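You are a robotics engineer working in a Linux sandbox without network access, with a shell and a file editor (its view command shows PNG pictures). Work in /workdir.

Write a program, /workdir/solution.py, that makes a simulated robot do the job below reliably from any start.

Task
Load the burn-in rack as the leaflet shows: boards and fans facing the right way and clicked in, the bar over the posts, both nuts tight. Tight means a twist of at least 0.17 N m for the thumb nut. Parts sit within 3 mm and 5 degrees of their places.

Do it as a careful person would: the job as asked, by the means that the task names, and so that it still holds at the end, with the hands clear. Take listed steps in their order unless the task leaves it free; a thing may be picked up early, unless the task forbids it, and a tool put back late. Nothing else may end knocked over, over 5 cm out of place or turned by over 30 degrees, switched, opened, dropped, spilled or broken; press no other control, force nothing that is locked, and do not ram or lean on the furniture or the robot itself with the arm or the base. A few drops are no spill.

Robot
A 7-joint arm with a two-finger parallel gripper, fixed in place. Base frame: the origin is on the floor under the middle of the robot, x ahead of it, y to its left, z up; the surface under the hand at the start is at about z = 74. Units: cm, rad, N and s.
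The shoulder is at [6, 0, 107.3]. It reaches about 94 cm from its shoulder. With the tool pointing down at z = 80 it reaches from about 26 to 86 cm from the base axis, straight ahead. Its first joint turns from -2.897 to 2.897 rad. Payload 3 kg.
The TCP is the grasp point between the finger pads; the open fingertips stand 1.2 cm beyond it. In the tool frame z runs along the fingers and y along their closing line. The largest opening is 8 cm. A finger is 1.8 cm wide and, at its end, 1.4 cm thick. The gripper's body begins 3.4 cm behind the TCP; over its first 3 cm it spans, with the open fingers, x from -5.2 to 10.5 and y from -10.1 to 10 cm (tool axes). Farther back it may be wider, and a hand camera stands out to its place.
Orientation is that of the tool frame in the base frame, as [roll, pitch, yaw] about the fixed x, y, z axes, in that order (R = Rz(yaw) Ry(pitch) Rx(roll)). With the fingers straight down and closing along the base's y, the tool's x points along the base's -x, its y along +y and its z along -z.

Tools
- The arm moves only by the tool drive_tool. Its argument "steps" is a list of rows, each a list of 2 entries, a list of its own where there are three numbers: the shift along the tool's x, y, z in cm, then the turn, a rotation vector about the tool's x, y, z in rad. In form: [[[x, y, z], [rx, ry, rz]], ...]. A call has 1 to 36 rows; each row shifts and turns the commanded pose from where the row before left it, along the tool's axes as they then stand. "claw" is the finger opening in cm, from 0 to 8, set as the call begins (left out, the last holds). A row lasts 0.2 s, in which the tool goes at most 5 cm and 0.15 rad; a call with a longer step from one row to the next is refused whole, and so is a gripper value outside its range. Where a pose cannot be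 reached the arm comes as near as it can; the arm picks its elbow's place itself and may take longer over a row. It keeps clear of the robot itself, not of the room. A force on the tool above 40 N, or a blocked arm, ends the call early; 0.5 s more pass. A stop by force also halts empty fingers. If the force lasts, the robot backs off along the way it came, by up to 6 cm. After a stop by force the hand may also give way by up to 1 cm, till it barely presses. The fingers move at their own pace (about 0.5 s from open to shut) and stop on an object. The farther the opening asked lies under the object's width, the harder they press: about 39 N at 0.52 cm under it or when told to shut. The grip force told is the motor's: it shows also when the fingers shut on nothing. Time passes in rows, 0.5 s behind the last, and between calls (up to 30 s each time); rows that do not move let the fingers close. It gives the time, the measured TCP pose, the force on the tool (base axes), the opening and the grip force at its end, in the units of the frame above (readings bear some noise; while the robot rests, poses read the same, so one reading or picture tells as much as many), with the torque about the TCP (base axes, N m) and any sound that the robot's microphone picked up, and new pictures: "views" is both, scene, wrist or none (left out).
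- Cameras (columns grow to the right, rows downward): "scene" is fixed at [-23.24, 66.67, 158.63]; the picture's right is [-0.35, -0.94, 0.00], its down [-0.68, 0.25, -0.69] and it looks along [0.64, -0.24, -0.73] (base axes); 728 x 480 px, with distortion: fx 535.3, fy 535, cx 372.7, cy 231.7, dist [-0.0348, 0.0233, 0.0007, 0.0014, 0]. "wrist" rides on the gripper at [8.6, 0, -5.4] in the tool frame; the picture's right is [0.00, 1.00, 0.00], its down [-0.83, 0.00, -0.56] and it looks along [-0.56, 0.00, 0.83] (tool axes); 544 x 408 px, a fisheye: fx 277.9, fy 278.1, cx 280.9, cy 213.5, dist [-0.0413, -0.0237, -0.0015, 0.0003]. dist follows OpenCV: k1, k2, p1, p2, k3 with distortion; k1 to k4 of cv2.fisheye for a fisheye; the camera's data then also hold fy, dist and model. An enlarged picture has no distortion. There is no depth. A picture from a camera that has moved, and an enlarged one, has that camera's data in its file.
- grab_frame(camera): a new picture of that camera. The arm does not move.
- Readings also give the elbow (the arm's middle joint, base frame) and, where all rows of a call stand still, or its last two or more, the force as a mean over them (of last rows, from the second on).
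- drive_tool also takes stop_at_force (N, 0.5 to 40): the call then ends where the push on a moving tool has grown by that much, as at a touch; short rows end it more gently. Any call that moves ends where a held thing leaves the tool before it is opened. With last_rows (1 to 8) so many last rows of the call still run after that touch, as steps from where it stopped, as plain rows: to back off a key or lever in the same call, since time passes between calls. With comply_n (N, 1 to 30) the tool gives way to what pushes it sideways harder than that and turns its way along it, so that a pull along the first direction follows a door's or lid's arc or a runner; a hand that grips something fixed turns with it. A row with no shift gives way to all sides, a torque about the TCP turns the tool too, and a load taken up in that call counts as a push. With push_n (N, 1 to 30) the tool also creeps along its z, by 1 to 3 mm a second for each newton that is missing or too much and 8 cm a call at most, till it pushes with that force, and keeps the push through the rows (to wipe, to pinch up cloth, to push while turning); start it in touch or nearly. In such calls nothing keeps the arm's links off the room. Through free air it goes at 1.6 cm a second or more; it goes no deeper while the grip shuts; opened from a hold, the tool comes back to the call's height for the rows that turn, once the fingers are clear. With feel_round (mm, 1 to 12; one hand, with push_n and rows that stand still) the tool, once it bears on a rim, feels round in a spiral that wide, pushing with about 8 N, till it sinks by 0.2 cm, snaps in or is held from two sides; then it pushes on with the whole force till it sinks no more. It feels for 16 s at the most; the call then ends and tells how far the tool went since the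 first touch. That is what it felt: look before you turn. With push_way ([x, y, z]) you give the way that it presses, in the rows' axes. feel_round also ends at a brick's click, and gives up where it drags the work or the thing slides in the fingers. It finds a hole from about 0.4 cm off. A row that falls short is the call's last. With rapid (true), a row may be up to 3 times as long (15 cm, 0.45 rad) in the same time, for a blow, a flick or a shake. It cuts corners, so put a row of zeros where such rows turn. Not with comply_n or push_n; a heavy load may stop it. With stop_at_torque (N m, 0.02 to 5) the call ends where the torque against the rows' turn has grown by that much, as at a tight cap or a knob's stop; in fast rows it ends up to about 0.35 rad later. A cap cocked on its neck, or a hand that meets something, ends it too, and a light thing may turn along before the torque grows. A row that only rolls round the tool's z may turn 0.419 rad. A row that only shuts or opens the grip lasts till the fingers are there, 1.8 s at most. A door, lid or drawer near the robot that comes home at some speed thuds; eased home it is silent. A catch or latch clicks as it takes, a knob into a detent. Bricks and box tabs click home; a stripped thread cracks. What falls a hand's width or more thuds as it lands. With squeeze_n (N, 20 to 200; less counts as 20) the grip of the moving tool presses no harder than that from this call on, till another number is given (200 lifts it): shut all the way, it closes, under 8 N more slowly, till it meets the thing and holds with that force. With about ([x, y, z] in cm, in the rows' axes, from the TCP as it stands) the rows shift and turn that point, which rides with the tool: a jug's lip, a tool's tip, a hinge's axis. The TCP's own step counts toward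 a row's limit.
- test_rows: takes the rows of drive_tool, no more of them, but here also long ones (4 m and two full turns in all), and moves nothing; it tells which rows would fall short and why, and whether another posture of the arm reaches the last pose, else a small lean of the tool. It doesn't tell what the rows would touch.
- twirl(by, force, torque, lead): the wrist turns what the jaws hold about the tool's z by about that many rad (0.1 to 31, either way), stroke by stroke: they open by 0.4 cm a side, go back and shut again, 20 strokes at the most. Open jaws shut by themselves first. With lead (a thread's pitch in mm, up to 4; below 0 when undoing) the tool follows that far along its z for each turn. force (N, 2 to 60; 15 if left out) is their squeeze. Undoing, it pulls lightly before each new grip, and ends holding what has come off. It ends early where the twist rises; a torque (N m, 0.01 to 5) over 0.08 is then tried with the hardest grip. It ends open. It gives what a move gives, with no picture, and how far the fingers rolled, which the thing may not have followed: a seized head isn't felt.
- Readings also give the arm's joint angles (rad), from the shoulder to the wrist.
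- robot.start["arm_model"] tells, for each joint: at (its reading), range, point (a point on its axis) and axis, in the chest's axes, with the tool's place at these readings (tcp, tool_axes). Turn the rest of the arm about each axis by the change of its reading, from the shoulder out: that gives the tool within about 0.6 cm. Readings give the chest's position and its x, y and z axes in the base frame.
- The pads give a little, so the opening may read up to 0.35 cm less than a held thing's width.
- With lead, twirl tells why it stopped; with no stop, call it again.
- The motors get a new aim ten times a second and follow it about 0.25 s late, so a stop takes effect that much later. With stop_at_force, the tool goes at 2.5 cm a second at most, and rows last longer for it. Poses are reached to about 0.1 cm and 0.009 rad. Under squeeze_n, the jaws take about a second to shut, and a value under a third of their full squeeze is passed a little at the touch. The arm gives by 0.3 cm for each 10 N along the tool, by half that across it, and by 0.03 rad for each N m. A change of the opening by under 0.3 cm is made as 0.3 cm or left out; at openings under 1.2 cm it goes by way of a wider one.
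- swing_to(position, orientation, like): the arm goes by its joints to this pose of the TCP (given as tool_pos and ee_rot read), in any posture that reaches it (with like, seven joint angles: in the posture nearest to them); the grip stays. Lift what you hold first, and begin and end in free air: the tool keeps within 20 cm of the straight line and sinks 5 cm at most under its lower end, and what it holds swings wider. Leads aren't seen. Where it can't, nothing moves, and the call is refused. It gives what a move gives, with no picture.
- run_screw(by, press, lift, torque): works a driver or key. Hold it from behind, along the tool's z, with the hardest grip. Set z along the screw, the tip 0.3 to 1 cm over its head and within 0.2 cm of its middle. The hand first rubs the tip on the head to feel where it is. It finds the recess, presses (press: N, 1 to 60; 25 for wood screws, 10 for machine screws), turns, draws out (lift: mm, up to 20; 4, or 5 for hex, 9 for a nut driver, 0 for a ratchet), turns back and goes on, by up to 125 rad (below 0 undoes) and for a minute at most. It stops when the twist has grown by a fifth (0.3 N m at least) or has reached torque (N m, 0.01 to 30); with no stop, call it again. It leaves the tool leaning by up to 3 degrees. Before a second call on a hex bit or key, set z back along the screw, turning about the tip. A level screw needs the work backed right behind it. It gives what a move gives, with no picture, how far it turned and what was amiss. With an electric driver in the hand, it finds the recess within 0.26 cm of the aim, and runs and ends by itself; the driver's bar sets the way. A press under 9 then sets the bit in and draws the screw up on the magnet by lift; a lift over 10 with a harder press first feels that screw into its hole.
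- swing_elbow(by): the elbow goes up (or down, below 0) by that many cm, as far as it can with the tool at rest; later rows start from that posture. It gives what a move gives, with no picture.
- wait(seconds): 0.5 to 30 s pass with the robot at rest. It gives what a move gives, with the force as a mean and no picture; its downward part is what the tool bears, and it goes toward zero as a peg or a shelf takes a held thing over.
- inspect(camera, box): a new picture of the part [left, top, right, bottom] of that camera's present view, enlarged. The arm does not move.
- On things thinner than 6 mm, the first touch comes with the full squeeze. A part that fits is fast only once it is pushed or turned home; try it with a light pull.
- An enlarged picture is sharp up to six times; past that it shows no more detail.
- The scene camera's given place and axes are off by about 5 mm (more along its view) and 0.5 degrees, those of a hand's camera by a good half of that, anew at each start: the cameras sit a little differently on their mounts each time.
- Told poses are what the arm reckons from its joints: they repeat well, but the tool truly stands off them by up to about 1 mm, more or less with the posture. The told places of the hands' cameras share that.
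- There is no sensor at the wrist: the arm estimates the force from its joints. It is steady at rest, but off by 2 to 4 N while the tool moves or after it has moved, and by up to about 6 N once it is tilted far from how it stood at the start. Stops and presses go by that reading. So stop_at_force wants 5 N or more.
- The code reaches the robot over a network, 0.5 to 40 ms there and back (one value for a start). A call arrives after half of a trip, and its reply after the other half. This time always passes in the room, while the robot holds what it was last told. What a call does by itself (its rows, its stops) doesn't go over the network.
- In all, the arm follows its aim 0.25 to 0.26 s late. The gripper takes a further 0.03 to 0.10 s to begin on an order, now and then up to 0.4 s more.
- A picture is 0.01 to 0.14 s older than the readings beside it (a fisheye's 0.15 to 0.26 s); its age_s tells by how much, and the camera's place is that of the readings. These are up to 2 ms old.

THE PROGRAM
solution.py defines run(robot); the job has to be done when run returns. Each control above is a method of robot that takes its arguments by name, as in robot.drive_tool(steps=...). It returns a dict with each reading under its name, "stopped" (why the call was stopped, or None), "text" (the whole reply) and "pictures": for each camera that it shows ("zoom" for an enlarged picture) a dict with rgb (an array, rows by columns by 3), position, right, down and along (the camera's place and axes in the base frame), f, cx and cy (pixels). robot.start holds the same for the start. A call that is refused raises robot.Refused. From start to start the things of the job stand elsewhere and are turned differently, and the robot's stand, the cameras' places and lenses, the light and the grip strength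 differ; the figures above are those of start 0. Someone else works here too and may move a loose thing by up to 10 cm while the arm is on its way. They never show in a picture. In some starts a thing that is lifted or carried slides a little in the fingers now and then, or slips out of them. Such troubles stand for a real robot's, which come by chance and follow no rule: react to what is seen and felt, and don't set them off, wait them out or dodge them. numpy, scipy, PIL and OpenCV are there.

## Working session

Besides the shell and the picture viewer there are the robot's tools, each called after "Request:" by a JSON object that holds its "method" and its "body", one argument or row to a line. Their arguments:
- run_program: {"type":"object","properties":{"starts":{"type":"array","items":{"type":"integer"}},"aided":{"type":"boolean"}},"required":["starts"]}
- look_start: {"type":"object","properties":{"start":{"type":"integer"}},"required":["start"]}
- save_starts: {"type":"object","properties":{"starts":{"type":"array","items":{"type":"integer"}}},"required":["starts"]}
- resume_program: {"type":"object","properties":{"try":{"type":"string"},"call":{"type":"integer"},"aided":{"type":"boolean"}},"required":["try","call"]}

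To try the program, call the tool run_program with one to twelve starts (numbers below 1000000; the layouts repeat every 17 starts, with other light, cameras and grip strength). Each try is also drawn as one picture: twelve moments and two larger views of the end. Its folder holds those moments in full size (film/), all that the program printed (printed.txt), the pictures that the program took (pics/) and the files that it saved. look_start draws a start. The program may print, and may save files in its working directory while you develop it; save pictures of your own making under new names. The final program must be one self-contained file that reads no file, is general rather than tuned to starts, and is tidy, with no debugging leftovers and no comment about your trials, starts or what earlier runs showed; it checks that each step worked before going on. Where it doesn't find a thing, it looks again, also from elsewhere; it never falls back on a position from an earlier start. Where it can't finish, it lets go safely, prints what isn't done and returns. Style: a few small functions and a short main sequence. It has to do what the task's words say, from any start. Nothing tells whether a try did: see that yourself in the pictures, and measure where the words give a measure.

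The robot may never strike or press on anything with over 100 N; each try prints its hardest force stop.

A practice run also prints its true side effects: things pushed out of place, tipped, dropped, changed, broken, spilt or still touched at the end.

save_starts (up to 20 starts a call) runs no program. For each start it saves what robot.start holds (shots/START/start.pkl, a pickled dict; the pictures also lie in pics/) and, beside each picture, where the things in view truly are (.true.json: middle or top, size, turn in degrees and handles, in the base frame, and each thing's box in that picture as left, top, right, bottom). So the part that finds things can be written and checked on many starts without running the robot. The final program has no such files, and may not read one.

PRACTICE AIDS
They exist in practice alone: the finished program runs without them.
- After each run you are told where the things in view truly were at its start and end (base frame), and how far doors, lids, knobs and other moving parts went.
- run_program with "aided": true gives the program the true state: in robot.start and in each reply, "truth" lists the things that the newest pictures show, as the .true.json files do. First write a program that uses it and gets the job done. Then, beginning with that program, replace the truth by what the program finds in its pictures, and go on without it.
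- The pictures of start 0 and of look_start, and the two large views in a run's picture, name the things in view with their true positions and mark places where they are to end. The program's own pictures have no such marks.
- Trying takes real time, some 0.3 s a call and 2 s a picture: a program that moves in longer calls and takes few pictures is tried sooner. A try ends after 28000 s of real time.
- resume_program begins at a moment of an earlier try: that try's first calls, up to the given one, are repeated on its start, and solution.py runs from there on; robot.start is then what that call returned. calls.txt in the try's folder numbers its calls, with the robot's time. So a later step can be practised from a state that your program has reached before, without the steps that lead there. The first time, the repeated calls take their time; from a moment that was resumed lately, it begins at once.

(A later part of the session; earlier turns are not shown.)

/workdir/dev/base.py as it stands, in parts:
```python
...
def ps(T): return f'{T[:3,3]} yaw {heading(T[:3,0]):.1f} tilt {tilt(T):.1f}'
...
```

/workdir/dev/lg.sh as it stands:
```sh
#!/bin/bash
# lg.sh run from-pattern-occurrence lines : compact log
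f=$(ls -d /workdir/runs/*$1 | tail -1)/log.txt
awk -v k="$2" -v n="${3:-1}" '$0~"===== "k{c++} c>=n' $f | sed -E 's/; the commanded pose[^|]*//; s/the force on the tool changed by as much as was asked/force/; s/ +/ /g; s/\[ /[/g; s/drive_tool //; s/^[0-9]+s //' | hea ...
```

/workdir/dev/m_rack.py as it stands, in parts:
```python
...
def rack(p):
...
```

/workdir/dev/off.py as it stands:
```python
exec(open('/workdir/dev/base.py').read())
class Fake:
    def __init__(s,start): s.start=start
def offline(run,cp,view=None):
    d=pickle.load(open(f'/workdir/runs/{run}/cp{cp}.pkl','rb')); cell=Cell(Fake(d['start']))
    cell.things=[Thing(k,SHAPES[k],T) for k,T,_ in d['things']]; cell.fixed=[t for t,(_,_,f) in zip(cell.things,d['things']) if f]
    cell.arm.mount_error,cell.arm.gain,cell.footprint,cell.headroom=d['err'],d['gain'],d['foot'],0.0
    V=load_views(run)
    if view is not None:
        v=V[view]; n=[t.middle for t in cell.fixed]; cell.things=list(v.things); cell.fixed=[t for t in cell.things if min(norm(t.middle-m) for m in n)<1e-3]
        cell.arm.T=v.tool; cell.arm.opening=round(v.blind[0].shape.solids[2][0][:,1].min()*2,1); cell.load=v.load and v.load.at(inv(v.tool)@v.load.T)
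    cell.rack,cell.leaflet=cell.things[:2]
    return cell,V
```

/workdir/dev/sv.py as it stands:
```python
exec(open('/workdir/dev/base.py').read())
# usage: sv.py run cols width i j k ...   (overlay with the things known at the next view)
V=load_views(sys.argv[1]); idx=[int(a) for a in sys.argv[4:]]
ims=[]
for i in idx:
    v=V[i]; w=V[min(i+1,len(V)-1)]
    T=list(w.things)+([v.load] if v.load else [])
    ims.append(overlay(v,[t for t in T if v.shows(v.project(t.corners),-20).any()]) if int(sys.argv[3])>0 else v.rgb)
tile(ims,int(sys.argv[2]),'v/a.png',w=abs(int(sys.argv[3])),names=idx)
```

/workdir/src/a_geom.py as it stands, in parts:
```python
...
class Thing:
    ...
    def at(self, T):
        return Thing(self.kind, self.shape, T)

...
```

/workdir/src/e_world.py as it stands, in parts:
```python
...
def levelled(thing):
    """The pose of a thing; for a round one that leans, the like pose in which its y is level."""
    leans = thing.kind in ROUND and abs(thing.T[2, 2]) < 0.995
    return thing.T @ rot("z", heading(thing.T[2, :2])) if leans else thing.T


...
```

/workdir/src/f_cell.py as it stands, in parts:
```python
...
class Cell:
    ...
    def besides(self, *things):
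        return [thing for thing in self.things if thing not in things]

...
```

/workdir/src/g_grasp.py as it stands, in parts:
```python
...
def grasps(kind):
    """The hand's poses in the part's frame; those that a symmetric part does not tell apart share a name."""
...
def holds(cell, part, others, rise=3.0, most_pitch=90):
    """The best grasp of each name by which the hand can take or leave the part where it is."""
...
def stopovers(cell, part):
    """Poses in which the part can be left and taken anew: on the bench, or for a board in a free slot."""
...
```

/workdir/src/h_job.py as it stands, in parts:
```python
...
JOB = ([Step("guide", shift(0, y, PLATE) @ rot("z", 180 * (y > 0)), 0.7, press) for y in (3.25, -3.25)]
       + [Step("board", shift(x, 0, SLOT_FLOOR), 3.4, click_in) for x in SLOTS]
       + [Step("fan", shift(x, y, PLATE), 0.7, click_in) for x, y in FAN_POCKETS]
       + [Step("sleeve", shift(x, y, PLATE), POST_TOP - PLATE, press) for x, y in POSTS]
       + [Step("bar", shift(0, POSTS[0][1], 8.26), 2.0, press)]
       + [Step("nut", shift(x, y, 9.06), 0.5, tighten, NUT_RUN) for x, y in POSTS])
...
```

Request:
{"method": "run_program", "body": {
  "starts": [2,3,4,6,8,9,10,11,13,14,15,16]
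}}

```text
start 2: the program ran to its end; ended at 2010 s after 979 calls; force stops 0; side effects: none; picture: runs/029_start2/film.png
truly, at the start (base frame, cm): card guide middle [73.4, 28.2, 76.1], turned 116.0 degrees; spacer sleeve middle [54.7, 20.3, 78.2], turned -49.0 degrees; card guide middle [51.2, 10.3, 76.1], turned 150.0 degrees; spacer sleeve middle [64.5, 9.0, 78.2], turned -49.0 degrees; hold-down bar middle [36.1, 31.7, 76.8], turned -53.0 degrees; burn-in board middle [15.7, 51.3, 79.4], turned -123.0 degrees; burn-in board middle [17.6, 54.0, 79.4], turned -123.0 degrees; burn-in board middle [19.4, 56.8, 79.4], turned -123.0 degrees; burn-in board middle [21.2, 59.5, 79.4], turned -123.0 degrees; burn-in board middle [23.0, 62.3, 79.4], turned -123.0 degrees; burn-in board middle [24.8, 65.1, 79.4], turned -123.0 degrees; cooling fan middle [62.0, 23.0, 78.2], turned -49.0 degrees; thumb nut middle [58.7, 18.4, 75.5], turned 150.0 degrees; cooling fan middle [68.3, 15.8, 78.2], turned -49.0 degrees; thumb nut middle [60.4, 13.3, 75.5], turned 7.0 degrees; fittings holder middle [62.2, 16.9, 75.1], turned -49.0 degrees
truly, at the end (base frame, cm): card guide middle [38.2, 38.2, 77.5], turned 135.0 degrees; spacer sleeve middle [50.8, 33.1, 78.8], turned 54.0 degrees; card guide middle [42.8, 42.8, 77.5], turned -45.0 degrees; spacer sleeve middle [33.2, 50.8, 78.8], turned -7.0 degrees; hold-down bar middle [42.0, 42.0, 85.1], turned 135.0 degrees; burn-in board middle [46.2, 34.8, 80.8], turned -45.0 degrees; burn-in board middle [44.1, 36.9, 80.8], turned -45.0 degrees; burn-in board middle [42.0, 39.0, 80.8], turned -45.0 degrees; burn-in board middle [39.9, 41.2, 80.8], turned -45.0 degrees; burn-in board middle [37.8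, 43.3, 80.8], turned -45.0 degrees; burn-in board middle [35.6, 45.4, 80.8], turned -45.0 degrees; cooling fan middle [48.3, 42.4, 78.8], turned -45.0 degrees; thumb nut middle [50.8, 33.2, 83.8], turned 162.0 degrees; cooling fan middle [42.4, 48.3, 78.8], turned -45.0 degrees; thumb nut middle [33.2, 50.8, 83.8], turned 19.0 degrees; leaflet middle [55.6, 65.0, 87.3], turned -65.0 degrees
The rack is loaded.

start 3: the program ran to its end; ended at 2401 s after 1225 calls; force stops 0; side effects: none; picture: runs/029_start3/film.png
truly, at the start (base frame, cm): card guide middle [54.1, 4.6, 76.1], turned 126.0 degrees; spacer sleeve middle [50.1, 23.0, 78.2], turned -50.0 degrees; card guide middle [69.7, 35.4, 76.1], turned -67.0 degrees; spacer sleeve middle [59.8, 11.5, 78.2], turned -50.0 degrees; hold-down bar middle [29.4, 30.1, 76.8], turned -54.0 degrees; burn-in board middle [10.6, 47.5, 79.4], turned -102.0 degrees; burn-in board middle [11.2, 50.7, 79.4], turned -102.0 degrees; burn-in board middle [11.9, 54.0, 79.4], turned -102.0 degrees; burn-in board middle [12.6, 57.2, 79.4], turned -102.0 degrees; burn-in board middle [13.3, 60.4, 79.4], turned -102.0 degrees; burn-in board middle [14.0, 63.6, 79.4], turned -102.0 degrees; cooling fan middle [57.5, 25.6, 78.2], turned -50.0 degrees; thumb nut middle [54.5, 21.4, 75.5], turned 4.0 degrees; cooling fan middle [63.6, 18.2, 78.2], turned -50.0 degrees; thumb nut middle [77.1, 16.5, 74.7], turned 48.0 degrees; leaflet middle [46.9, 64.4, 87.3], turned -28.0 degrees
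truly, at the end (base frame, cm): card guide middle [39.3, 39.3, 77.5], turned -45.0 degrees; card guide middle [34.7, 34.7, 77.5], turned 135.0 degrees; spacer sleeve middle [47.3, 29.7, 78.8], turned 55.0 degrees; hold-down bar middle [38.5, 38.4, 85.1], turned 135.0 degrees; burn-in board middle [42.7, 31.3, 80.8], turned -45.0 degrees; burn-in board middle [40.6, 33.4, 80.8], turned -45.0 degrees; burn-in board middle [38.5, 35.5, 80.8], turned -45.0 degrees; burn-in board middle [36.3, 37.6, 80.8], turned -45.0 degrees; burn-in board middle [34.2, 39.7, 80.8], turned -45.0 degrees; burn-in board middle [32.1, 41.9, 80.8], turned -45.0 degrees; cooling fan middle [44.8, 38.8, 78.8], turned -45.0 degrees; cooling fan middle [38.8, 44.8, 78.8], turned -45.0 degrees; thumb nut middle [58.1, 0.1, 74.7], turned 148.0 degrees; fittings holder middle [57.6, 19.5, 75.1], turned -50.0 degrees
Not done: nut, nut (stopped in row 18: the held thing left the tool; the commanded pose is now the measured one; the nut is no longer where it was; the nut cannot be turned upright).

start 4: the program ran to its end; ended at 1046 s after 607 calls; force stops 0; side effects: none; picture: runs/029_start4/film.png
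truly, at the start (base frame, cm): card guide middle [52.8, 21.8, 76.1], turned 49.0 degrees; spacer sleeve middle [61.4, 18.5, 78.2], turned -33.0 degrees; card guide middle [63.6, 4.9, 76.1], turned -48.0 degrees; spacer sleeve middle [73.9, 10.3, 78.2], turned -33.0 degrees; hold-down bar middle [35.4, 28.2, 76.8], turned 118.0 degrees; burn-in board middle [13.4, 41.9, 79.4], turned -128.0 degrees; burn-in board middle [15.4, 44.5, 79.4], turned -128.0 degrees; burn-in board middle [17.4, 47.1, 79.4], turned -128.0 degrees; burn-in board middle [19.5, 49.7, 79.4], turned -128.0 degrees; burn-in board middle [21.5, 52.3, 79.4], turned -128.0 degrees; burn-in board middle [23.5, 54.9, 79.4], turned -128.0 degrees; cooling fan middle [67.7, 23.1, 78.2], turned -33.0 degrees; thumb nut middle [65.5, 15.8, 75.5], turned -33.0 degrees; cooling fan middle [75.7, 17.9, 78.2], turned -33.0 degrees; thumb nut middle [69.8, 13.0, 75.5], turned -33.0 degrees; fittings holder middle [69.6, 17.3, 75.1], turned -33.0 degrees
truly, at the end (base frame, cm): card guide middle [41.7, 34.6, 77.5], turned 135.0 degrees; card guide middle [46.4, 39.3, 77.5], turned -45.0 degrees; hold-down bar middle [35.4, 28.2, 76.8], turned 118.0 degrees; burn-in board middle [45.5, 35.5, 80.8], turned -45.0 degrees; burn-in board middle [43.4, 37.6, 80.8], turned -45.0 degrees; burn-in board middle [41.3, 39.7, 80.8], turned -45.0 degrees; burn-in board middle [39.2, 41.9, 80.8], turned -45.0 degrees; burn-in board middle [27.9, 38.1, 74.9], turned 5.0 degrees; board holder middle [18.7, 48.7, 74.7], turned -38.0 degrees; leaflet middle [69.9, 50.4, 87.3], turned -53.0 degrees
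Not done: board, fan, fan, sleeve, sleeve, bar, nut, nut (the hand finds no way to take a board).

start 6: the program ran to its end; ended at 1971 s after 961 calls; force stops 0; side effects: none; picture: runs/029_start6/film.png
truly, at the start (base frame, cm): card guide middle [45.1, 3.4, 76.1], turned -37.0 degrees; spacer sleeve middle [56.8, 24.0, 78.2], turned -49.0 degrees; card guide middle [61.1, 2.6, 76.1], turned 101.0 degrees; spacer sleeve middle [66.6, 12.6, 78.2], turned -49.0 degrees; hold-down bar middle [36.4, 22.5, 76.8], turned -35.0 degrees; burn-in board middle [14.9, 50.8, 79.4], turned -126.0 degrees; burn-in board middle [16.8, 53.5, 79.4], turned -126.0 degrees; burn-in board middle [18.7, 56.2, 79.4], turned -126.0 degrees; burn-in board middle [20.7, 58.9, 79.4], turned -126.0 degrees; burn-in board middle [22.6, 61.5, 79.4], turned -126.0 degrees; burn-in board middle [24.5, 64.2, 79.4], turned -126.0 degrees; cooling fan middle [64.1, 26.7, 78.2], turned -49.0 degrees; thumb nut middle [60.0, 20.3, 75.5], turned -49.0 degrees; cooling fan middle [70.4, 19.4, 78.2], turned -49.0 degrees; thumb nut middle [63.4, 16.3, 75.5], turned -49.0 degrees; fittings holder middle [64.4, 20.6, 75.1], turned -49.0 degrees
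truly, at the end (base frame, cm): card guide middle [34.7, 34.7, 77.5], turned 135.0 degrees; spacer sleeve middle [29.7, 47.3, 78.8], turned -54.0 degrees; card guide middle [39.3, 39.3, 77.5], turned -45.0 degrees; spacer sleeve middle [47.3, 29.7, 78.8], turned 54.0 degrees; hold-down bar middle [38.5, 38.4, 85.1], turned 135.0 degrees; burn-in board middle [42.7, 31.2, 80.8], turned -45.0 degrees; burn-in board middle [40.6, 33.4, 80.8], turned -45.0 degrees; burn-in board middle [38.5, 35.5, 80.8], turned -45.0 degrees; burn-in board middle [36.4, 37.6, 80.8], turned -45.0 degrees; burn-in board middle [34.2, 39.7, 80.8], turned -45.0 degrees; burn-in board middle [32.1, 41.9, 80.8], turned -45.0 degrees; cooling fan middle [44.8, 38.8, 78.8], turned -45.0 degrees; thumb nut middle [47.3, 29.6, 83.8], turned -43.0 degrees; cooling fan middle [38.8, 44.8, 78.8], turned -45.0 degrees; thumb nut middle [29.6, 47.3, 83.8], turned -15.0 degrees; leaflet middle [63.5, 52.4, 87.3], turned -47.0 degrees
The rack is loaded.

start 8: the program ran to its end; ended at 2084 s after 1005 calls; force stops 0; side effects: none; picture: runs/029_start8/film.png
truly, at the start (base frame, cm): card guide middle [73.5, -54.0, 76.1], turned -169.0 degrees; spacer sleeve middle [63.3, -32.5, 78.2], turned -90.0 degrees; card guide middle [74.2, -10.4, 76.1], turned -104.0 degrees; spacer sleeve middle [63.3, -47.5, 78.2], turned -90.0 degrees; hold-down bar middle [43.1, -10.5, 76.8], turned -90.0 degrees; burn-in board middle [56.6, 19.3, 79.4], turned -173.0 degrees; burn-in board middle [59.9, 19.7, 79.4], turned -173.0 degrees; burn-in board middle [63.1, 20.1, 79.4], turned -173.0 degrees; burn-in board middle [66.4, 20.5, 79.4], turned -173.0 degrees; burn-in board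 middle [69.7, 20.8, 79.4], turned -173.0 degrees; burn-in board middle [73.0, 21.2, 79.4], turned -173.0 degrees; cooling fan middle [70.6, -35.2, 78.2], turned -90.0 degrees; thumb nut middle [64.0, -26.9, 74.7], turned -60.0 degrees; cooling fan middle [70.6, -44.8, 78.2], turned -90.0 degrees; thumb nut middle [64.5, -41.5, 75.5], turned -90.0 degrees; fittings holder middle [66.8, -40.0, 75.1], turned -90.0 degrees
truly, at the end (base frame, cm): card guide middle [65.6, -10.0, 77.5], turned -90.0 degrees; spacer sleeve middle [64.4, -22.4, 78.8], turned -143.0 degrees; card guide middle [59.0, -10.0, 77.5], turned 90.0 degrees; spacer sleeve middle [64.3, 2.5, 78.8], turned -30.0 degrees; hold-down bar middle [64.4, -10.0, 85.1], turned -90.0 degrees; burn-in board middle [62.3, -18.1, 80.8], turned -90.0 degrees; burn-in board middle [62.3, -15.1, 80.8], turned -90.0 degrees; burn-in board middle [62.3, -12.1, 80.8], turned -90.0 degrees; burn-in board middle [62.3, -9.1, 80.8], turned -90.0 degrees; burn-in board middle [62.3, -6.1, 80.8], turned -90.0 degrees; burn-in board middle [62.3, -3.1, 80.8], turned -90.0 degrees; cooling fan middle [69.1, -14.2, 78.8], turned -90.0 degrees; thumb nut middle [64.4, -22.5, 83.8], turned 94.0 degrees; cooling fan middle [69.1, -5.8, 78.8], turned -90.0 degrees; thumb nut middle [64.4, 2.5, 83.8], turned 3.0 degrees; leaflet middle [92.6, -15.1, 87.3], turned -86.0 degrees
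The rack is loaded.

start 9: the program ran to its end; ended at 1866 s after 960 calls; force stops 0; side effects: none; picture: runs/029_start9/film.png
truly, at the start (base frame, cm): card guide middle [49.7, 14.6, 76.1], turned 112.0 degrees; spacer sleeve middle [56.8, 29.0, 78.2], turned -52.0 degrees; card guide middle [33.0, 34.1, 76.1], turned -50.0 degrees; spacer sleeve middle [66.0, 17.2, 78.2], turned -52.0 degrees; hold-down bar middle [30.6, 30.6, 76.8], turned -45.0 degrees; burn-in board middle [14.9, 45.5, 79.4], turned -140.0 degrees; burn-in board middle [17.4, 47.6, 79.4], turned -140.0 degrees; burn-in board middle [20.0, 49.7, 79.4], turned -140.0 degrees; burn-in board middle [22.5, 51.8, 79.4], turned -140.0 degrees; burn-in board middle [25.0, 53.9, 79.4], turned -140.0 degrees; burn-in board middle [27.6, 56.0, 79.4], turned -140.0 degrees; cooling fan middle [64.2, 31.4, 78.2], turned -52.0 degrees; thumb nut middle [59.8, 25.1, 75.5], turned -52.0 degrees; cooling fan middle [72.9, 30.2, 75.2], turned 127.0 degrees; thumb nut middle [82.0, 17.5, 74.7], turned 1.0 degrees; fittings holder middle [64.2, 25.2, 75.1], turned -52.0 degrees
truly, at the end (base frame, cm): card guide middle [42.9, 42.8, 77.5], turned -45.0 degrees; spacer sleeve middle [33.1, 50.9, 78.8], turned -35.0 degrees; card guide middle [38.2, 38.2, 77.5], turned 135.0 degrees; spacer sleeve middle [57.8, 29.2, 75.4], turned -10.0 degrees; hold-down bar middle [30.6, 30.6, 76.8], turned -45.0 degrees; burn-in board middle [46.2, 34.8, 80.8], turned -45.0 degrees; burn-in board middle [44.1, 36.9, 80.8], turned -45.0 degrees; burn-in board middle [42.0, 39.0, 80.8], turned -45.0 degrees; burn-in board middle [39.9, 41.2, 80.8], turned -45.0 degrees; burn-in board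 middle [37.8, 43.3, 80.8], turned -45.0 degrees; burn-in board middle [35.6, 45.4, 80.8], turned -45.0 degrees; cooling fan middle [48.3, 42.4, 78.8], turned -45.0 degrees; thumb nut middle [59.8, 25.1, 75.5], turned -52.0 degrees; cooling fan middle [42.4, 48.3, 78.8], turned -45.0 degrees; thumb nut middle [82.0, 17.5, 74.7], turned 1.0 degrees; fittings holder middle [64.2, 25.2, 75.1], turned -52.0 degrees
Not done: sleeve, bar, nut, nut (stopped in row 21: the held thing left the tool; the commanded pose is now the measured one; stopped in row 5: the held thing left the tool; the commanded pose is now the measured one; the hand finds no way to take a sleeve).

start 10: the program ran to its end; ended at 2317 s after 1131 calls; force stops 0; side effects: none; picture: runs/029_start10/film.png
truly, at the start (base frame, cm): card guide middle [44.6, 6.4, 76.1], turned 128.0 degrees; spacer sleeve middle [62.9, 12.6, 78.2], turned -47.0 degrees; card guide middle [63.2, 0.5, 76.1], turned 150.0 degrees; spacer sleeve middle [73.1, 1.7, 78.2], turned -47.0 degrees; hold-down bar middle [38.6, 21.8, 76.8], turned 133.0 degrees; burn-in board middle [15.9, 44.2, 79.4], turned -169.0 degrees; burn-in board middle [19.2, 44.8, 79.4], turned -169.0 degrees; burn-in board middle [22.4, 45.5, 79.4], turned -169.0 degrees; burn-in board middle [25.6, 46.1, 79.4], turned -169.0 degrees; burn-in board middle [28.9, 46.8, 79.4], turned -169.0 degrees; burn-in board middle [32.1, 47.4, 79.4], turned -169.0 degrees; cooling fan middle [70.0, 15.7, 78.2], turned -47.0 degrees; thumb nut middle [66.2, 9.1, 75.5], turned -47.0 degrees; cooling fan middle [76.6, 8.6, 78.2], turned -47.0 degrees; thumb nut middle [69.8, 5.3, 75.5], turned -47.0 degrees
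truly, at the end (base frame, cm): card guide middle [41.7, 27.6, 77.5], turned 135.0 degrees; spacer sleeve middle [54.3, 22.5, 78.8], turned -96.0 degrees; card guide middle [46.4, 32.2, 77.5], turned -45.0 degrees; spacer sleeve middle [36.8, 40.2, 78.8], turned 173.0 degrees; hold-down bar middle [45.5, 31.4, 85.1], turned -45.0 degrees; burn-in board middle [49.8, 24.2, 80.8], turned -44.0 degrees; burn-in board middle [47.7, 26.3, 80.8], turned -45.0 degrees; burn-in board middle [45.5, 28.4, 80.8], turned -45.0 degrees; burn-in board middle [43.4, 30.6, 80.8], turned -45.0 degrees; burn-in board middle [41.3, 32.7, 80.8], turned -45.0 degrees; burn-in board middle [39.2, 34.8, 80.8], turned -45.0 degrees; cooling fan middle [51.8, 31.7, 78.8], turned -45.0 degrees; thumb nut middle [54.4, 22.6, 83.8], turned -41.0 degrees; cooling fan middle [45.9, 37.7, 78.8], turned -45.0 degrees; thumb nut middle [36.7, 40.2, 83.8], turned -5.0 degrees; leaflet middle [62.2, 46.2, 87.3], turned -40.0 degrees
The rack is loaded.

start 11: the program ran to its end; ended at 1772 s after 889 calls; force stops 0; side effects: none; picture: runs/029_start11/film.png
truly, at the start (base frame, cm): card guide middle [57.5, 1.7, 76.1], turned -48.0 degrees; spacer sleeve middle [69.6, 20.1, 78.2], turned -52.0 degrees; card guide middle [63.4, 8.5, 76.1], turned 113.0 degrees; spacer sleeve middle [78.9, 8.3, 78.2], turned -52.0 degrees; hold-down bar middle [38.9, 23.6, 76.8], turned -53.0 degrees; burn-in board middle [30.8, 47.3, 79.4], turned -131.0 degrees; burn-in board middle [32.9, 49.8, 79.4], turned -131.0 degrees; burn-in board middle [35.1, 52.3, 79.4], turned -131.0 degrees; burn-in board middle [37.2, 54.8, 79.4], turned -131.0 degrees; burn-in board middle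 [39.4, 57.3, 79.4], turned -131.0 degrees; burn-in board middle [41.5, 59.8, 79.4], turned -131.0 degrees; cooling fan middle [77.0, 22.5, 78.2], turned -52.0 degrees; thumb nut middle [72.7, 16.2, 75.5], turned -52.0 degrees; cooling fan middle [83.0, 14.9, 78.2], turned -52.0 degrees; thumb nut middle [75.9, 12.1, 75.5], turned -52.0 degrees; board holder middle [36.4, 53.9, 74.7], turned -41.0 degrees
truly, at the end (base frame, cm): card guide middle [49.9, 35.8, 77.5], turned -45.0 degrees; spacer sleeve middle [57.9, 26.0, 78.8], turned -98.0 degrees; card guide middle [45.3, 31.1, 77.5], turned 135.0 degrees; spacer sleeve middle [40.3, 43.8, 78.8], turned -7.0 degrees; hold-down bar middle [49.1, 34.9, 85.1], turned 135.0 degrees; burn-in board middle [53.3, 27.7, 80.8], turned -45.0 degrees; burn-in board middle [51.2, 29.8, 80.8], turned -45.0 degrees; burn-in board middle [49.1, 32.0, 80.8], turned -45.0 degrees; burn-in board middle [46.9, 34.1, 80.8], turned -45.0 degrees; burn-in board middle [44.8, 36.2, 80.8], turned -45.0 degrees; burn-in board middle [42.7, 38.3, 80.8], turned -45.0 degrees; cooling fan middle [55.4, 35.3, 78.8], turned -45.0 degrees; thumb nut middle [57.9, 26.1, 83.8], turned -45.0 degrees; cooling fan middle [49.4, 41.2, 78.8], turned -45.0 degrees; thumb nut middle [40.2, 43.8, 83.8], turned 18.0 degrees; leaflet middle [66.1, 60.7, 87.3], turned -39.0 degrees
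The rack is loaded.

start 13: the program ran to its end; ended at 2338 s after 1166 calls; force stops 0; side effects: none; picture: runs/029_start13/film.png
truly, at the start (base frame, cm): card guide middle [63.4, 4.8, 76.1], turned -45.0 degrees; spacer sleeve middle [75.5, 25.1, 78.2], turned -37.0 degrees; card guide middle [72.9, 15.0, 76.1], turned -38.0 degrees; spacer sleeve middle [87.5, 16.1, 78.2], turned -37.0 degrees; hold-down bar middle [48.7, 31.9, 76.8], turned -57.0 degrees; burn-in board middle [34.4, 56.5, 79.4], turned -109.0 degrees; burn-in board middle [35.5, 59.7, 79.4], turned -109.0 degrees; burn-in board middle [36.5, 62.8, 79.4], turned -109.0 degrees; burn-in board middle [37.6, 65.9, 79.4], turned -109.0 degrees; burn-in board middle [38.6, 69.0, 79.4], turned -109.0 degrees; burn-in board middle [39.7, 72.2, 79.4], turned -109.0 degrees; cooling fan middle [82.0, 29.3, 78.2], turned -37.0 degrees; thumb nut middle [68.8, 28.2, 74.7], turned 62.0 degrees; cooling fan middle [89.7, 23.6, 78.2], turned -37.0 degrees; thumb nut middle [83.6, 19.1, 75.5], turned -37.0 degrees
truly, at the end (base frame, cm): card guide middle [57.0, 42.8, 77.5], turned -45.0 degrees; spacer sleeve middle [47.3, 50.9, 78.8], turned 4.0 degrees; card guide middle [52.3, 38.2, 77.5], turned 135.0 degrees; spacer sleeve middle [65.0, 33.1, 78.8], turned 97.0 degrees; hold-down bar middle [56.1, 42.1, 85.1], turned 135.0 degrees; burn-in board middle [60.4, 34.8, 80.8], turned -45.0 degrees; burn-in board middle [58.3, 36.9, 80.8], turned -45.0 degrees; burn-in board middle [56.1, 39.0, 80.8], turned -45.0 degrees; burn-in board middle [54.0, 41.2, 80.8], turned -45.0 degrees; burn-in board middle [51.9, 43.3, 80.8], turned -45.0 degrees; burn-in board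 middle [49.8, 45.4, 80.8], turned -45.0 degrees; cooling fan middle [62.4, 42.4, 78.8], turned -45.0 degrees; thumb nut middle [65.0, 33.2, 83.8], turned 48.0 degrees; cooling fan middle [56.5, 48.3, 78.8], turned -45.0 degrees; thumb nut middle [47.3, 50.8, 83.8], turned -40.0 degrees; leaflet middle [83.3, 54.5, 87.3], turned -49.0 degrees
The rack is loaded.

start 14: the program ran to its end; ended at 2535 s after 1234 calls; force stops 0; side effects: none; picture: runs/029_start14/film.png
truly, at the start (base frame, cm): card guide middle [75.6, 18.5, 76.1], turned 128.0 degrees; spacer sleeve middle [72.1, 32.1, 78.2], turned -45.0 degrees; card guide middle [58.9, 23.2, 76.1], turned 138.0 degrees; spacer sleeve middle [82.8, 21.5, 78.2], turned -45.0 degrees; hold-down bar middle [30.8, 38.8, 76.8], turned -50.0 degrees; burn-in board middle [29.4, 55.7, 79.4], turned -105.0 degrees; burn-in board middle [30.2, 58.9, 79.4], turned -105.0 degrees; burn-in board middle [31.1, 62.1, 79.4], turned -105.0 degrees; burn-in board middle [31.9, 65.3, 79.4], turned -105.0 degrees; burn-in board middle [32.8, 68.5, 79.4], turned -105.0 degrees; burn-in board middle [33.6, 71.7, 79.4], turned -105.0 degrees; cooling fan middle [79.2, 35.4, 78.2], turned -45.0 degrees; thumb nut middle [75.6, 28.6, 75.5], turned -45.0 degrees; cooling fan middle [86.0, 28.6, 78.2], turned -45.0 degrees; thumb nut middle [85.8, 19.9, 74.9], turned -54.0 degrees
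truly, at the end (base frame, cm): card guide middle [53.4, 46.4, 77.5], turned -45.0 degrees; spacer sleeve middle [43.8, 54.4, 78.8], turned 154.0 degrees; card guide middle [48.8, 41.7, 77.5], turned 135.0 degrees; spacer sleeve middle [61.5, 36.7, 78.8], turned 55.0 degrees; hold-down bar middle [52.6, 45.5, 85.1], turned -45.0 degrees; burn-in board middle [56.9, 38.3, 80.8], turned -45.0 degrees; burn-in board middle [54.7, 40.4, 80.8], turned -45.0 degrees; burn-in board middle [52.6, 42.6, 80.8], turned -45.0 degrees; burn-in board middle [50.5, 44.7, 80.8], turned -45.0 degrees; burn-in board middle [48.4, 46.8, 80.8], turned -45.0 degrees; burn-in board middle [46.2, 48.9, 80.8], turned -45.0 degrees; cooling fan middle [58.9, 45.9, 78.8], turned -45.0 degrees; thumb nut middle [61.5, 36.7, 83.8], turned -40.0 degrees; cooling fan middle [53.0, 51.8, 78.8], turned -45.0 degrees; thumb nut middle [43.8, 54.4, 83.8], turned 5.0 degrees; leaflet middle [82.5, 56.7, 87.3], turned -48.0 degrees
The rack is loaded.

start 15: the program ran to its end; ended at 3484 s after 1753 calls; force stops 28, the hardest at 47 N; side effects: none; picture: runs/029_start15/film.png
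truly, at the start (base frame, cm): card guide middle [52.3, 16.9, 76.1], turned 149.0 degrees; spacer sleeve middle [65.2, 33.5, 78.2], turned -55.0 degrees; card guide middle [55.1, 24.1, 76.1], turned -58.0 degrees; spacer sleeve middle [73.8, 21.2, 78.2], turned -55.0 degrees; hold-down bar middle [38.2, 42.1, 76.8], turned -38.0 degrees; burn-in board middle [20.4, 61.9, 79.4], turned -141.0 degrees; burn-in board middle [23.0, 64.0, 79.4], turned -141.0 degrees; burn-in board middle [25.6, 66.1, 79.4], turned -141.0 degrees; burn-in board middle [28.1, 68.1, 79.4], turned -141.0 degrees; burn-in board middle [30.7, 70.2, 79.4], turned -141.0 degrees; burn-in board middle [33.3, 72.3, 79.4], turned -141.0 degrees; cooling fan middle [70.5, 42.3, 75.8], turned -134.0 degrees; thumb nut middle [60.4, 37.3, 75.0], turned -111.0 degrees; cooling fan middle [78.2, 27.6, 78.2], turned -55.0 degrees; thumb nut middle [71.0, 25.2, 75.5], turned -55.0 degrees; board holder middle [27.2, 67.4, 74.7], turned -51.0 degrees
truly, at the end (base frame, cm): card guide middle [49.9, 49.9, 77.5], turned -45.0 degrees; spacer sleeve middle [40.3, 57.9, 78.8], turned -51.0 degrees; card guide middle [45.3, 45.2, 77.5], turned 135.0 degrees; spacer sleeve middle [57.9, 40.2, 78.8], turned 52.0 degrees; hold-down bar middle [49.1, 49.1, 85.1], turned 135.0 degrees; burn-in board middle [53.3, 41.9, 80.8], turned -45.0 degrees; burn-in board middle [51.2, 44.0, 80.8], turned -45.0 degrees; burn-in board middle [49.1, 46.1, 80.8], turned -45.0 degrees; burn-in board middle [47.0, 48.2, 80.8], turned -45.0 degrees; burn-in board middle [44.8, 50.3, 80.8], turned -45.0 degrees; burn-in board middle [42.7, 52.5, 80.8], turned -45.0 degrees; cooling fan middle [49.4, 55.4, 78.8], turned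 -45.0 degrees; thumb nut middle [40.1, 34.0, 74.7], turned 122.0 degrees; cooling fan middle [55.4, 49.4, 78.8], turned -45.0 degrees; thumb nut middle [40.2, 57.9, 84.3], turned 33.0 degrees; fittings holder middle [72.4, 29.3, 75.1], turned -55.0 degrees
Not done: nut, nut (the nut is no longer where it was; the nut has slipped out of the fingers; the hand finds no way to take a nut; the nut does not enter its seat; stopped in row 16: the held thing left the tool; the commanded pose is now the measured one).

start 16: the program ran to its end; ended at 2494 s after 1205 calls; force stops 0; side effects: none; picture: runs/029_start16/film.png
truly, at the start (base frame, cm): card guide middle [56.0, 16.8, 76.1], turned 138.0 degrees; spacer sleeve middle [59.3, 35.4, 78.2], turned -53.0 degrees; card guide middle [59.3, 20.9, 76.1], turned -41.0 degrees; spacer sleeve middle [68.4, 23.4, 78.2], turned -53.0 degrees; hold-down bar middle [33.3, 36.3, 76.8], turned -40.0 degrees; burn-in board middle [14.9, 71.7, 79.4], turned -166.0 degrees; burn-in board middle [18.1, 72.5, 79.4], turned -166.0 degrees; burn-in board middle [21.3, 73.3, 79.4], turned -166.0 degrees; burn-in board middle [24.5, 74.1, 79.4], turned -166.0 degrees; burn-in board middle [27.7, 74.9, 79.4], turned -166.0 degrees; burn-in board middle [30.9, 75.7, 79.4], turned -166.0 degrees; cooling fan middle [60.3, 55.3, 75.2], turned -116.0 degrees; thumb nut middle [62.6, 36.5, 75.5], turned -64.0 degrees; cooling fan middle [72.6, 30.0, 78.2], turned -53.0 degrees; thumb nut middle [65.4, 27.3, 75.5], turned -53.0 degrees; fittings holder middle [66.7, 31.5, 75.1], turned -53.0 degrees
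truly, at the end (base frame, cm): card guide middle [46.4, 53.4, 77.5], turned -45.0 degrees; spacer sleeve middle [59.3, 35.4, 78.2], turned -53.0 degrees; card guide middle [41.8, 48.8, 77.5], turned 135.0 degrees; spacer sleeve middle [36.7, 61.4, 78.8], turned 112.0 degrees; hold-down bar middle [33.3, 36.3, 76.8], turned -40.0 degrees; burn-in board middle [49.8, 45.4, 80.8], turned -45.0 degrees; burn-in board middle [47.7, 47.5, 80.8], turned -45.0 degrees; burn-in board middle [45.5, 49.6, 80.8], turned -45.0 degrees; burn-in board middle [43.4, 51.8, 80.8], turned -45.0 degrees; burn-in board middle [41.3, 53.9, 80.8], turned -45.0 degrees; burn-in board middle [39.2, 56.0, 80.8], turned -45.0 degrees; cooling fan middle [45.9, 58.9, 78.8], turned -45.0 degrees; thumb nut middle [62.6, 36.5, 75.5], turned -64.0 degrees; cooling fan middle [51.8, 53.0, 78.8], turned -45.0 degrees; thumb nut middle [65.4, 27.3, 75.5], turned -53.0 degrees; leaflet middle [71.0, 70.7, 87.3], turned -49.0 degrees
Not done: sleeve, bar, nut, nut (the hand finds no way to take a sleeve).
```

```bash
cd /workdir && grep -c TROUBLE runs/029_*/log.txt | tr '\n' ' ' | sed 's/runs.029_//g; s/.log.txt//g'; echo; for s in 2 6 8 10 11 13 14; do echo "-- $s"; grep -h TROUBLE runs/029_start$s/log.txt | cut -c1-110; done; echo; dev/lg.sh 029_start16 sleeve 2 8 200
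```

```text
start10:3 start11:0 start13:2 start14:4 start15:13 start16:20 start2:3 start3:15 start4:25 start6:0 start8:0 start9:16 
-- 2
402s c123 v29 TROUBLE stopped in row 3: the held thing left the tool; the commanded pose is now the measured o
878s c502 v105 TROUBLE the fan is no longer where it was
1424s c794 v162 TROUBLE the nut is no longer where it was
-- 6
-- 8
-- 10
1097s c654 v136 TROUBLE the sleeve does not lie in the fingers as it should
1193s c715 v147 TROUBLE the sleeve does not lie in the fingers as it should
1695s c1005 v200 TROUBLE the fingers did not get round the nut
-- 11
-- 13
643s c436 v87 TROUBLE stopped in row 15: the held thing left the tool; the commanded pose is now the measured 
703s c473 v94 TROUBLE stopped in row 5: the held thing left the tool; the commanded pose is now the measured o
-- 14
1112s c672 v136 TROUBLE the sleeve does not lie in the fingers as it should
1207s c732 v147 TROUBLE the sleeve does not lie in the fingers as it should
1297s c795 v158 TROUBLE the sleeve does not lie in the fingers as it should
1411s c860 v169 TROUBLE the sleeve does not lie in the fingers as it should

c1035 v206 ===== sleeve 11
c1043 v208 * swing_elbow {'by': 20} 1990.90 [74.55 48.15 90.38] [-0.30 0.10 0.10] 2.34 out of reach, approached as far as the arm can: row 1
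c1049 v210 search sleeve [0.54@80,51/76 0.53@80,52/57 0.52@80,52/54 0.51@80,52/86 0.50@80,52/71 0.44@80,52/77]
c1049 v210 size_up sleeve<[79.05 50.78 79.96] yaw -141.4 tilt 144.5> [0.65 0.57 0.49 0.57] [-0.18 -0.13 0.05]
c1049 v210 TROUBLE the hand finds no way to take a sleeve
c1061 v214 search sleeve [0.57@80,51/42 0.50@80,51/84 0.49@80,51/78 0.49@80,51/84 0.48@80,51/67 0.48@80,51/74]
c1061 v214 size_up sleeve<[79.73 51.34 81.09] yaw 154.3 tilt 40.6> [0.49 0.64 0.49 0.45] [0.68 0.56 1.12]
c1061 v214 TROUBLE the hand finds no way to take a sleeve
```

```bash
cd /workdir && grep -v "  \* " runs/029_start3/log.txt | sed -n '/===== nut/,$p' | sed -E 's/ +/ /g; s/\[ /[/g; s/^[0-9]+s //' | head -34 | cut -c1-200
```

```text
c785 v152 ===== nut 13
c798 v156 search nut [0.66@77,16/1 0.66@77,16/1 0.40@77,17/44 0.39@77,16/43 0.32@77,16/86]
c798 v156 size_up nut<[77.03 16.29 74.87] yaw -1.6 tilt 0.0> [0.71 0.71 0.72 0.71 0.78] [-0. -0.03 0.16]
c798 v156 plan nut (0, 1, 0) True <[29.58 47.09 83.06] r[0.01 -0.01 44.95]> lean 0.01 0.01
c802 v157 hover 0.49 <[-0.03 0.01 -0.01] r[-0.12 0.04 -0.02]>
c813 v158 load [0.66 0.64] <[-0.04 -0.03 0.11] r[0.03 0.33 -0.01]>
c814 v158 TROUBLE stopped in row 18: the held thing left the tool; the commanded pose is now the measured one
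c827 v161 search nut [0.82@54,36/179 0.77@54,36/1 0.46@55,36/41]
c827 v161 surveyed [nut<[54.43 35.85 74.83] yaw 0.7 tilt 179.4>] missing []
c839 v165 search nut [0.63@54,36/179 0.61@54,36/179 0.58@54,36/2 0.58@54,36/2 0.42@54,36/40]
c839 v165 size_up nut<[54.43 35.89 74.87] yaw 1.3 tilt 180.0> [0.59 0.60 0.60 0.59 0.65] [-0. 0.05 0.04]
c839 v165 plan nut (2, 1, 45) False None lean 0.00 False
c845 v166 hover 0.44 <[-0. 0.02 0.01] r[0.1 0.22 0.03]>
c845 v166 TROUBLE the nut is no longer where it was
c858 v170 search nut [0.70@54,36/180 0.65@54,36/1]
c858 v170 size_up nut<[54.42 35.88 74.85] yaw 0.7 tilt 180.0> [0.72 0.72 0.72 0.72 0.77] [-0.01 -0.01 -0.02]
c858 v170 plan nut (2, 1, 45) False None lean 0.00 False
c863 v171 hover 0.50 <[-0.01 0.02 0.02] r[0.01 0.26 -0.03]>
c875 v172 load [0.74 0.69] <[0.01 0.13 -0.04] r[-0.1 -0.4 -0.49]>
c875 v172 TROUBLE the nut cannot be turned upright
c892 v176 search nut [0.69@58,-0/179 0.62@58,-0/2 0.46@58,0/37 0.37@58,-0/106]
c892 v176 size_up nut<[58.07 -0.03 74.86] yaw 4.2 tilt 180.0> [0.65 0.64 0.64 0.64 0.68] [0. 0.01 0.02]
c892 v176 plan nut (2, -1, -45) False None lean 0.01 False
c896 v177 hover 0.50 <[0.01 0.01 0.01] r[-0.13 -0.17 -0.03]>
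c912 v178 load [0.71 0.63] <[-0.08 -0.1 0.07] r[0.11 -0.14 -0.29]>
c912 v178 TROUBLE the nut cannot be turned upright
c930 v182 search nut [0.65@58,0/179 0.64@58,0/179 0.58@58,0/2 0.57@58,0/2 0.38@58,-0/34]
c930 v182 size_up nut<[57.97 -0. 74.9 ] yaw 2.3 tilt 180.0> [-0.04 0.67 0.66 0.67 0.72] [-0.05 -0.02 -2.11]
c930 v182 plan nut (2, -1, -45) False None lean 0.00 False
c934 v183 hover 0.50 <[0. -0.01 0.01] r[-0.11 -0.22 0.03]>
c948 v184 load [0.71 0.66] <[-0.06 -0.05 0.02] r[0.03 -0.2 -0.17]>
c948 v184 TROUBLE the nut cannot be turned upright
c966 v188 search nut [0.66@58,-0/180 0.65@58,-0/180 0.62@58,-0/1 0.62@58,-0/1 0.46@58,-0/36 0.45@58,-0/36]
c966 v188 size_up nut<[58.09 -0.02 74.86] yaw 1.4 tilt 180.0> [0.60 0.58 0.59 0.59 0.65] [0.02 -0.05 0.03]
```

```bash
cd /workdir && cat > /tmp/t.py <<'EOF'
exec(open('/workdir/dev/off.py').read())
cell,V=offline('029_start3',13,176)
part=[t for t in cell.things if t.kind=='nut' and t not in cell.fixed][-1]; part.T=levelled(part); print(ps(part.T))
print(sorted({g.name for g in grasps('nut')}))
others=cell.besides(part)
print('here',list(holds(cell,part,others)))
print('last',list(holds(cell,part.at(cell.rack.T@JOB[13].seat),others,3.2,0)))
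for th in stopovers(cell,part)[:10]: print(ps(th.T),list(holds(cell,th,others,6)))
EOF
python /tmp/t.py
```

```text
[58.07 -0.03 75.61] yaw 4.2 tilt 180.0
[(0, -1, -45), (0, -1, -35), (0, -1, -25), (0, -1, -15), (0, -1, -7), (0, -1, 0), (0, -1, 7), (0, -1, 15), (0, -1, 25), (0, -1, 35), (0, -1, 45), (0, 1, -45), (0, 1, -35), (0, 1, -25), (0, 1, -15), (0, 1, -7), (0, 1, 0), (0, 1, 7), (0, 1, 15), (0, 1, 25), (0, 1, 35), (0, 1, 45), (1, -1, -45), (1, -1, -35), (1, -1, -25), (1, -1, -15), (1, -1, -7), (1, -1, 0), (1, -1, 7), (1, -1, 15), (1, -1, 25), (1, -1, 35), (1, -1, 45), (1, 1, -45), (1, 1, -35), (1, 1, -25), (1, 1, -15), (1, 1, -7), (1, 1, 0), (1, 1, 7), (1, 1, 15), (1, 1, 25), (1, 1, 35), (1, 1, 45), (2, -1, -45), (2, -1, -35), (2, -1, -25), (2, -1, -15), (2, -1, -7), (2, -1, 0), (2, -1, 7), (2, -1, 15), (2, -1, 25), (2, 1, -25), (2, 1, -15), (2, 1, -7), (2, 1, 0), (2, 1, 7), (2, 1, 15), (2, 1, 25), (2, 1, 35), (2, 1, 45)]
here [(2, -1, 0), (2, -1, -7), (2, -1, 7), (2, -1, -15), (2, -1, -25), (2, -1, -35), (2, -1, -45), (2, 1, 25), (2, 1, 35), (2, 1, 45)]
last [(0, -1, 0), (0, 1, 0)]
[58.    0.75 75.21] yaw 0.0 tilt 90.0 [(1, -1, 0), (1, -1, -7), (1, -1, 7), (1, -1, -15), (1, -1, -25), (1, -1, -35), (1, -1, -45), (1, 1, 25), (1, 1, 35), (1, 1, 45), (2, 1, 0), (2, 1, -7), (2, 1, -15), (2, 1, -25)]
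[57.47  0.53 75.21] yaw 45.0 tilt 90.0 [(1, -1, 0), (1, -1, -7), (1, -1, 7), (1, -1, -15), (1, -1, -25), (1, -1, -35), (1, -1, -45), (1, 1, 25), (1, 1, 35), (1, 1, 45), (2, 1, -25)]
[57.25  0.   75.21] yaw 90.0 tilt 90.0 [(1, -1, 0), (1, -1, -7), (1, -1, 7), (1, -1, -15), (1, -1, -25), (1, -1, -35), (1, -1, -45), (1, 1, 25), (1, 1, 35), (1, 1, 45), (2, -1, 25), (2, 1, -25)]
[57.47 -0.53 75.21] yaw 135.0 tilt 90.0 [(1, -1, 0), (1, -1, -7), (1, -1, 7), (1, -1, -15), (1, -1, -25), (1, -1, -35), (1, -1, -45), (2, -1, 25), (2, 1, -25)]
[58.   -0.75 75.21] yaw 180.0 tilt 90.0 [(1, -1, 0), (1, -1, -7), (1, -1, -15), (1, -1, -25), (1, -1, -35), (1, -1, -45), (1, 1, 45), (2, -1, 25), (2, 1, 0), (2, 1, -7), (2, 1, 7), (2, 1, -15), (2, 1, -25)]
[58.53 -0.53 75.21] yaw -135.0 tilt 90.0 [(1, -1, -25), (1, -1, -35), (1, -1, -45), (1, 1, 35), (1, 1, 45), (2, -1, 25), (2, 1, 0), (2, 1, -7), (2, 1, 7), (2, 1, -15), (2, 1, -25)]
[58.75 -0.   75.21] yaw -90.0 tilt 90.0 [(1, -1, -25), (1, -1, -35), (1, -1, -45), (1, 1, 25), (1, 1, 35), (1, 1, 45), (2, -1, 25), (2, 1, 0), (2, 1, -7), (2, 1, 7), (2, 1, -15), (2, 1, -25)]
[58.53  0.53 75.21] yaw -45.0 tilt 90.0 [(1, -1, -25), (1, 1, 25), (1, 1, 35), (1, 1, 45), (2, 1, 0), (2, 1, -7), (2, 1, 7), (2, 1, -15), (2, 1, -25)]
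[58.  0. 74.] yaw 0.0 tilt 0.0 [(0, -1, 0), (0, -1, -7), (0, -1, 7), (0, -1, -15), (0, -1, 15), (0, -1, -25), (0, -1, 25), (0, -1, 35), (0, -1, 45), (0, 1, 0), (0, 1, -7), (0, 1, 7), (0, 1, -15), (0, 1, 15), (0, 1, -25), (0, 1, 25), (0, 1, 35), (0, 1, 45), (1, -1, 25), (1, -1, 35), (1, -1, 45), (1, 1, 0), (1, 1, -7), (1, 1, 7), (1, 1, -15), (1, 1, -25), (1, 1, -35), (1, 1, -45)]
[24.   56.75 75.21] yaw 0.0 tilt 90.0 [(1, -1, -25), (1, -1, -45), (1, 1, 25), (1, 1, 35), (1, 1, 45), (2, 1, -15), (2, 1, -25)]
```

```bash
cd /workdir && f(){ grep -v "  \* " runs/029_start$1/log.txt | sed -n "/===== $2/,\$p" | sed -E 's/ +/ /g; s/\[ /[/g; s/^[0-9]+s //' | grep -v "^c[0-9]* v[0-9]* search" | head -$3 | cut -c1-${4:-150}; }; f 14 "sleeve 10" 12; echo; grep -n "search sleeve\|surveyed" runs/029_start16/log.txt | head -4 | cut -c1-160; python dev/sv.py 029_start14 4 330 135 146 157 168
```

```text
c629 v127 ===== sleeve 10
c635 v129 size_up sleeve<[72.25 31.88 78.25] yaw -2.8 tilt 0.0> [0.80 0.85] [-0.06 0. 0. ]
c635 v129 plan sleeve (0, 1, 0) True <[44. 54.22 75.36] r[-0.01 -0.02 44.82]> lean 0.04 0.02
c639 v130 hover 0.97 <[0.02 0.02 -0.01] r[0.26 -0.17 0.05]>
c651 v131 load [0.95] <[-0.06 -0.14 0.01] r[-0.08 0. 0.08]>
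c654 v132 load [0.92] <[0.06 -0.07 0.02] r[-0.06 0.18 0.14]>
c656 v133 aim 0.74 <[-0.03 -0.01 0.01] r[-0.02 -0.01 -0. ]> off <[-0.14 -0.07 10.81] r[-0.04 0.24 -0.13]>
c663 v134 load [0.91] <[0.08 -0.07 0.02] r[-0.01 0.06 0.15]>
c665 v135 aim 0.69 <[-0.03 -0.02 0.02] r[-0.01 -0.02 -0.01]> off <[-0.02 0.01 9.39] r[-0.26 -0.35 0.33]>
c667 v135 lowered <[0.01 -0.03 7.48] r[0.02 0.16 -0.13]> [1. -0.8 3.2]
c668 v135 eased 10 <[0.05 -0.02 7.47] r[0.02 0.16 -0.13]> [0.5 -2. 10.1]
c669 v135 eased 15 <[0.02 -0.03 5.12] r[-0.01 0.1 -0.13]> [1.8 -0.6 1.3]

18:294s c41 v14 search sleeve [0.61@68,23/1 0.56@68,23/0 -0.05@44,37/90]
19:393s c41 v14 search sleeve [0.16@77,56/109 0.12@79,55/106 0.06@78,53/28 0.00@72,56/90 0.00@75,62/0]
22:452s c79 v26 search sleeve [0.63@79,54/90 0.62@59,35/0 0.00@80,60/0 -0.02@75,53/90 -0.02@65,47/89]
23:452s c79 v26 surveyed [magazine<[23.39 73.68 74.75] yaw -166.4 tilt 0.1> board<[14.89 71.63 79.42] yaw -166.4 tilt 3.9> board<[18.1  72.4  79.41] yaw -166.4 
```

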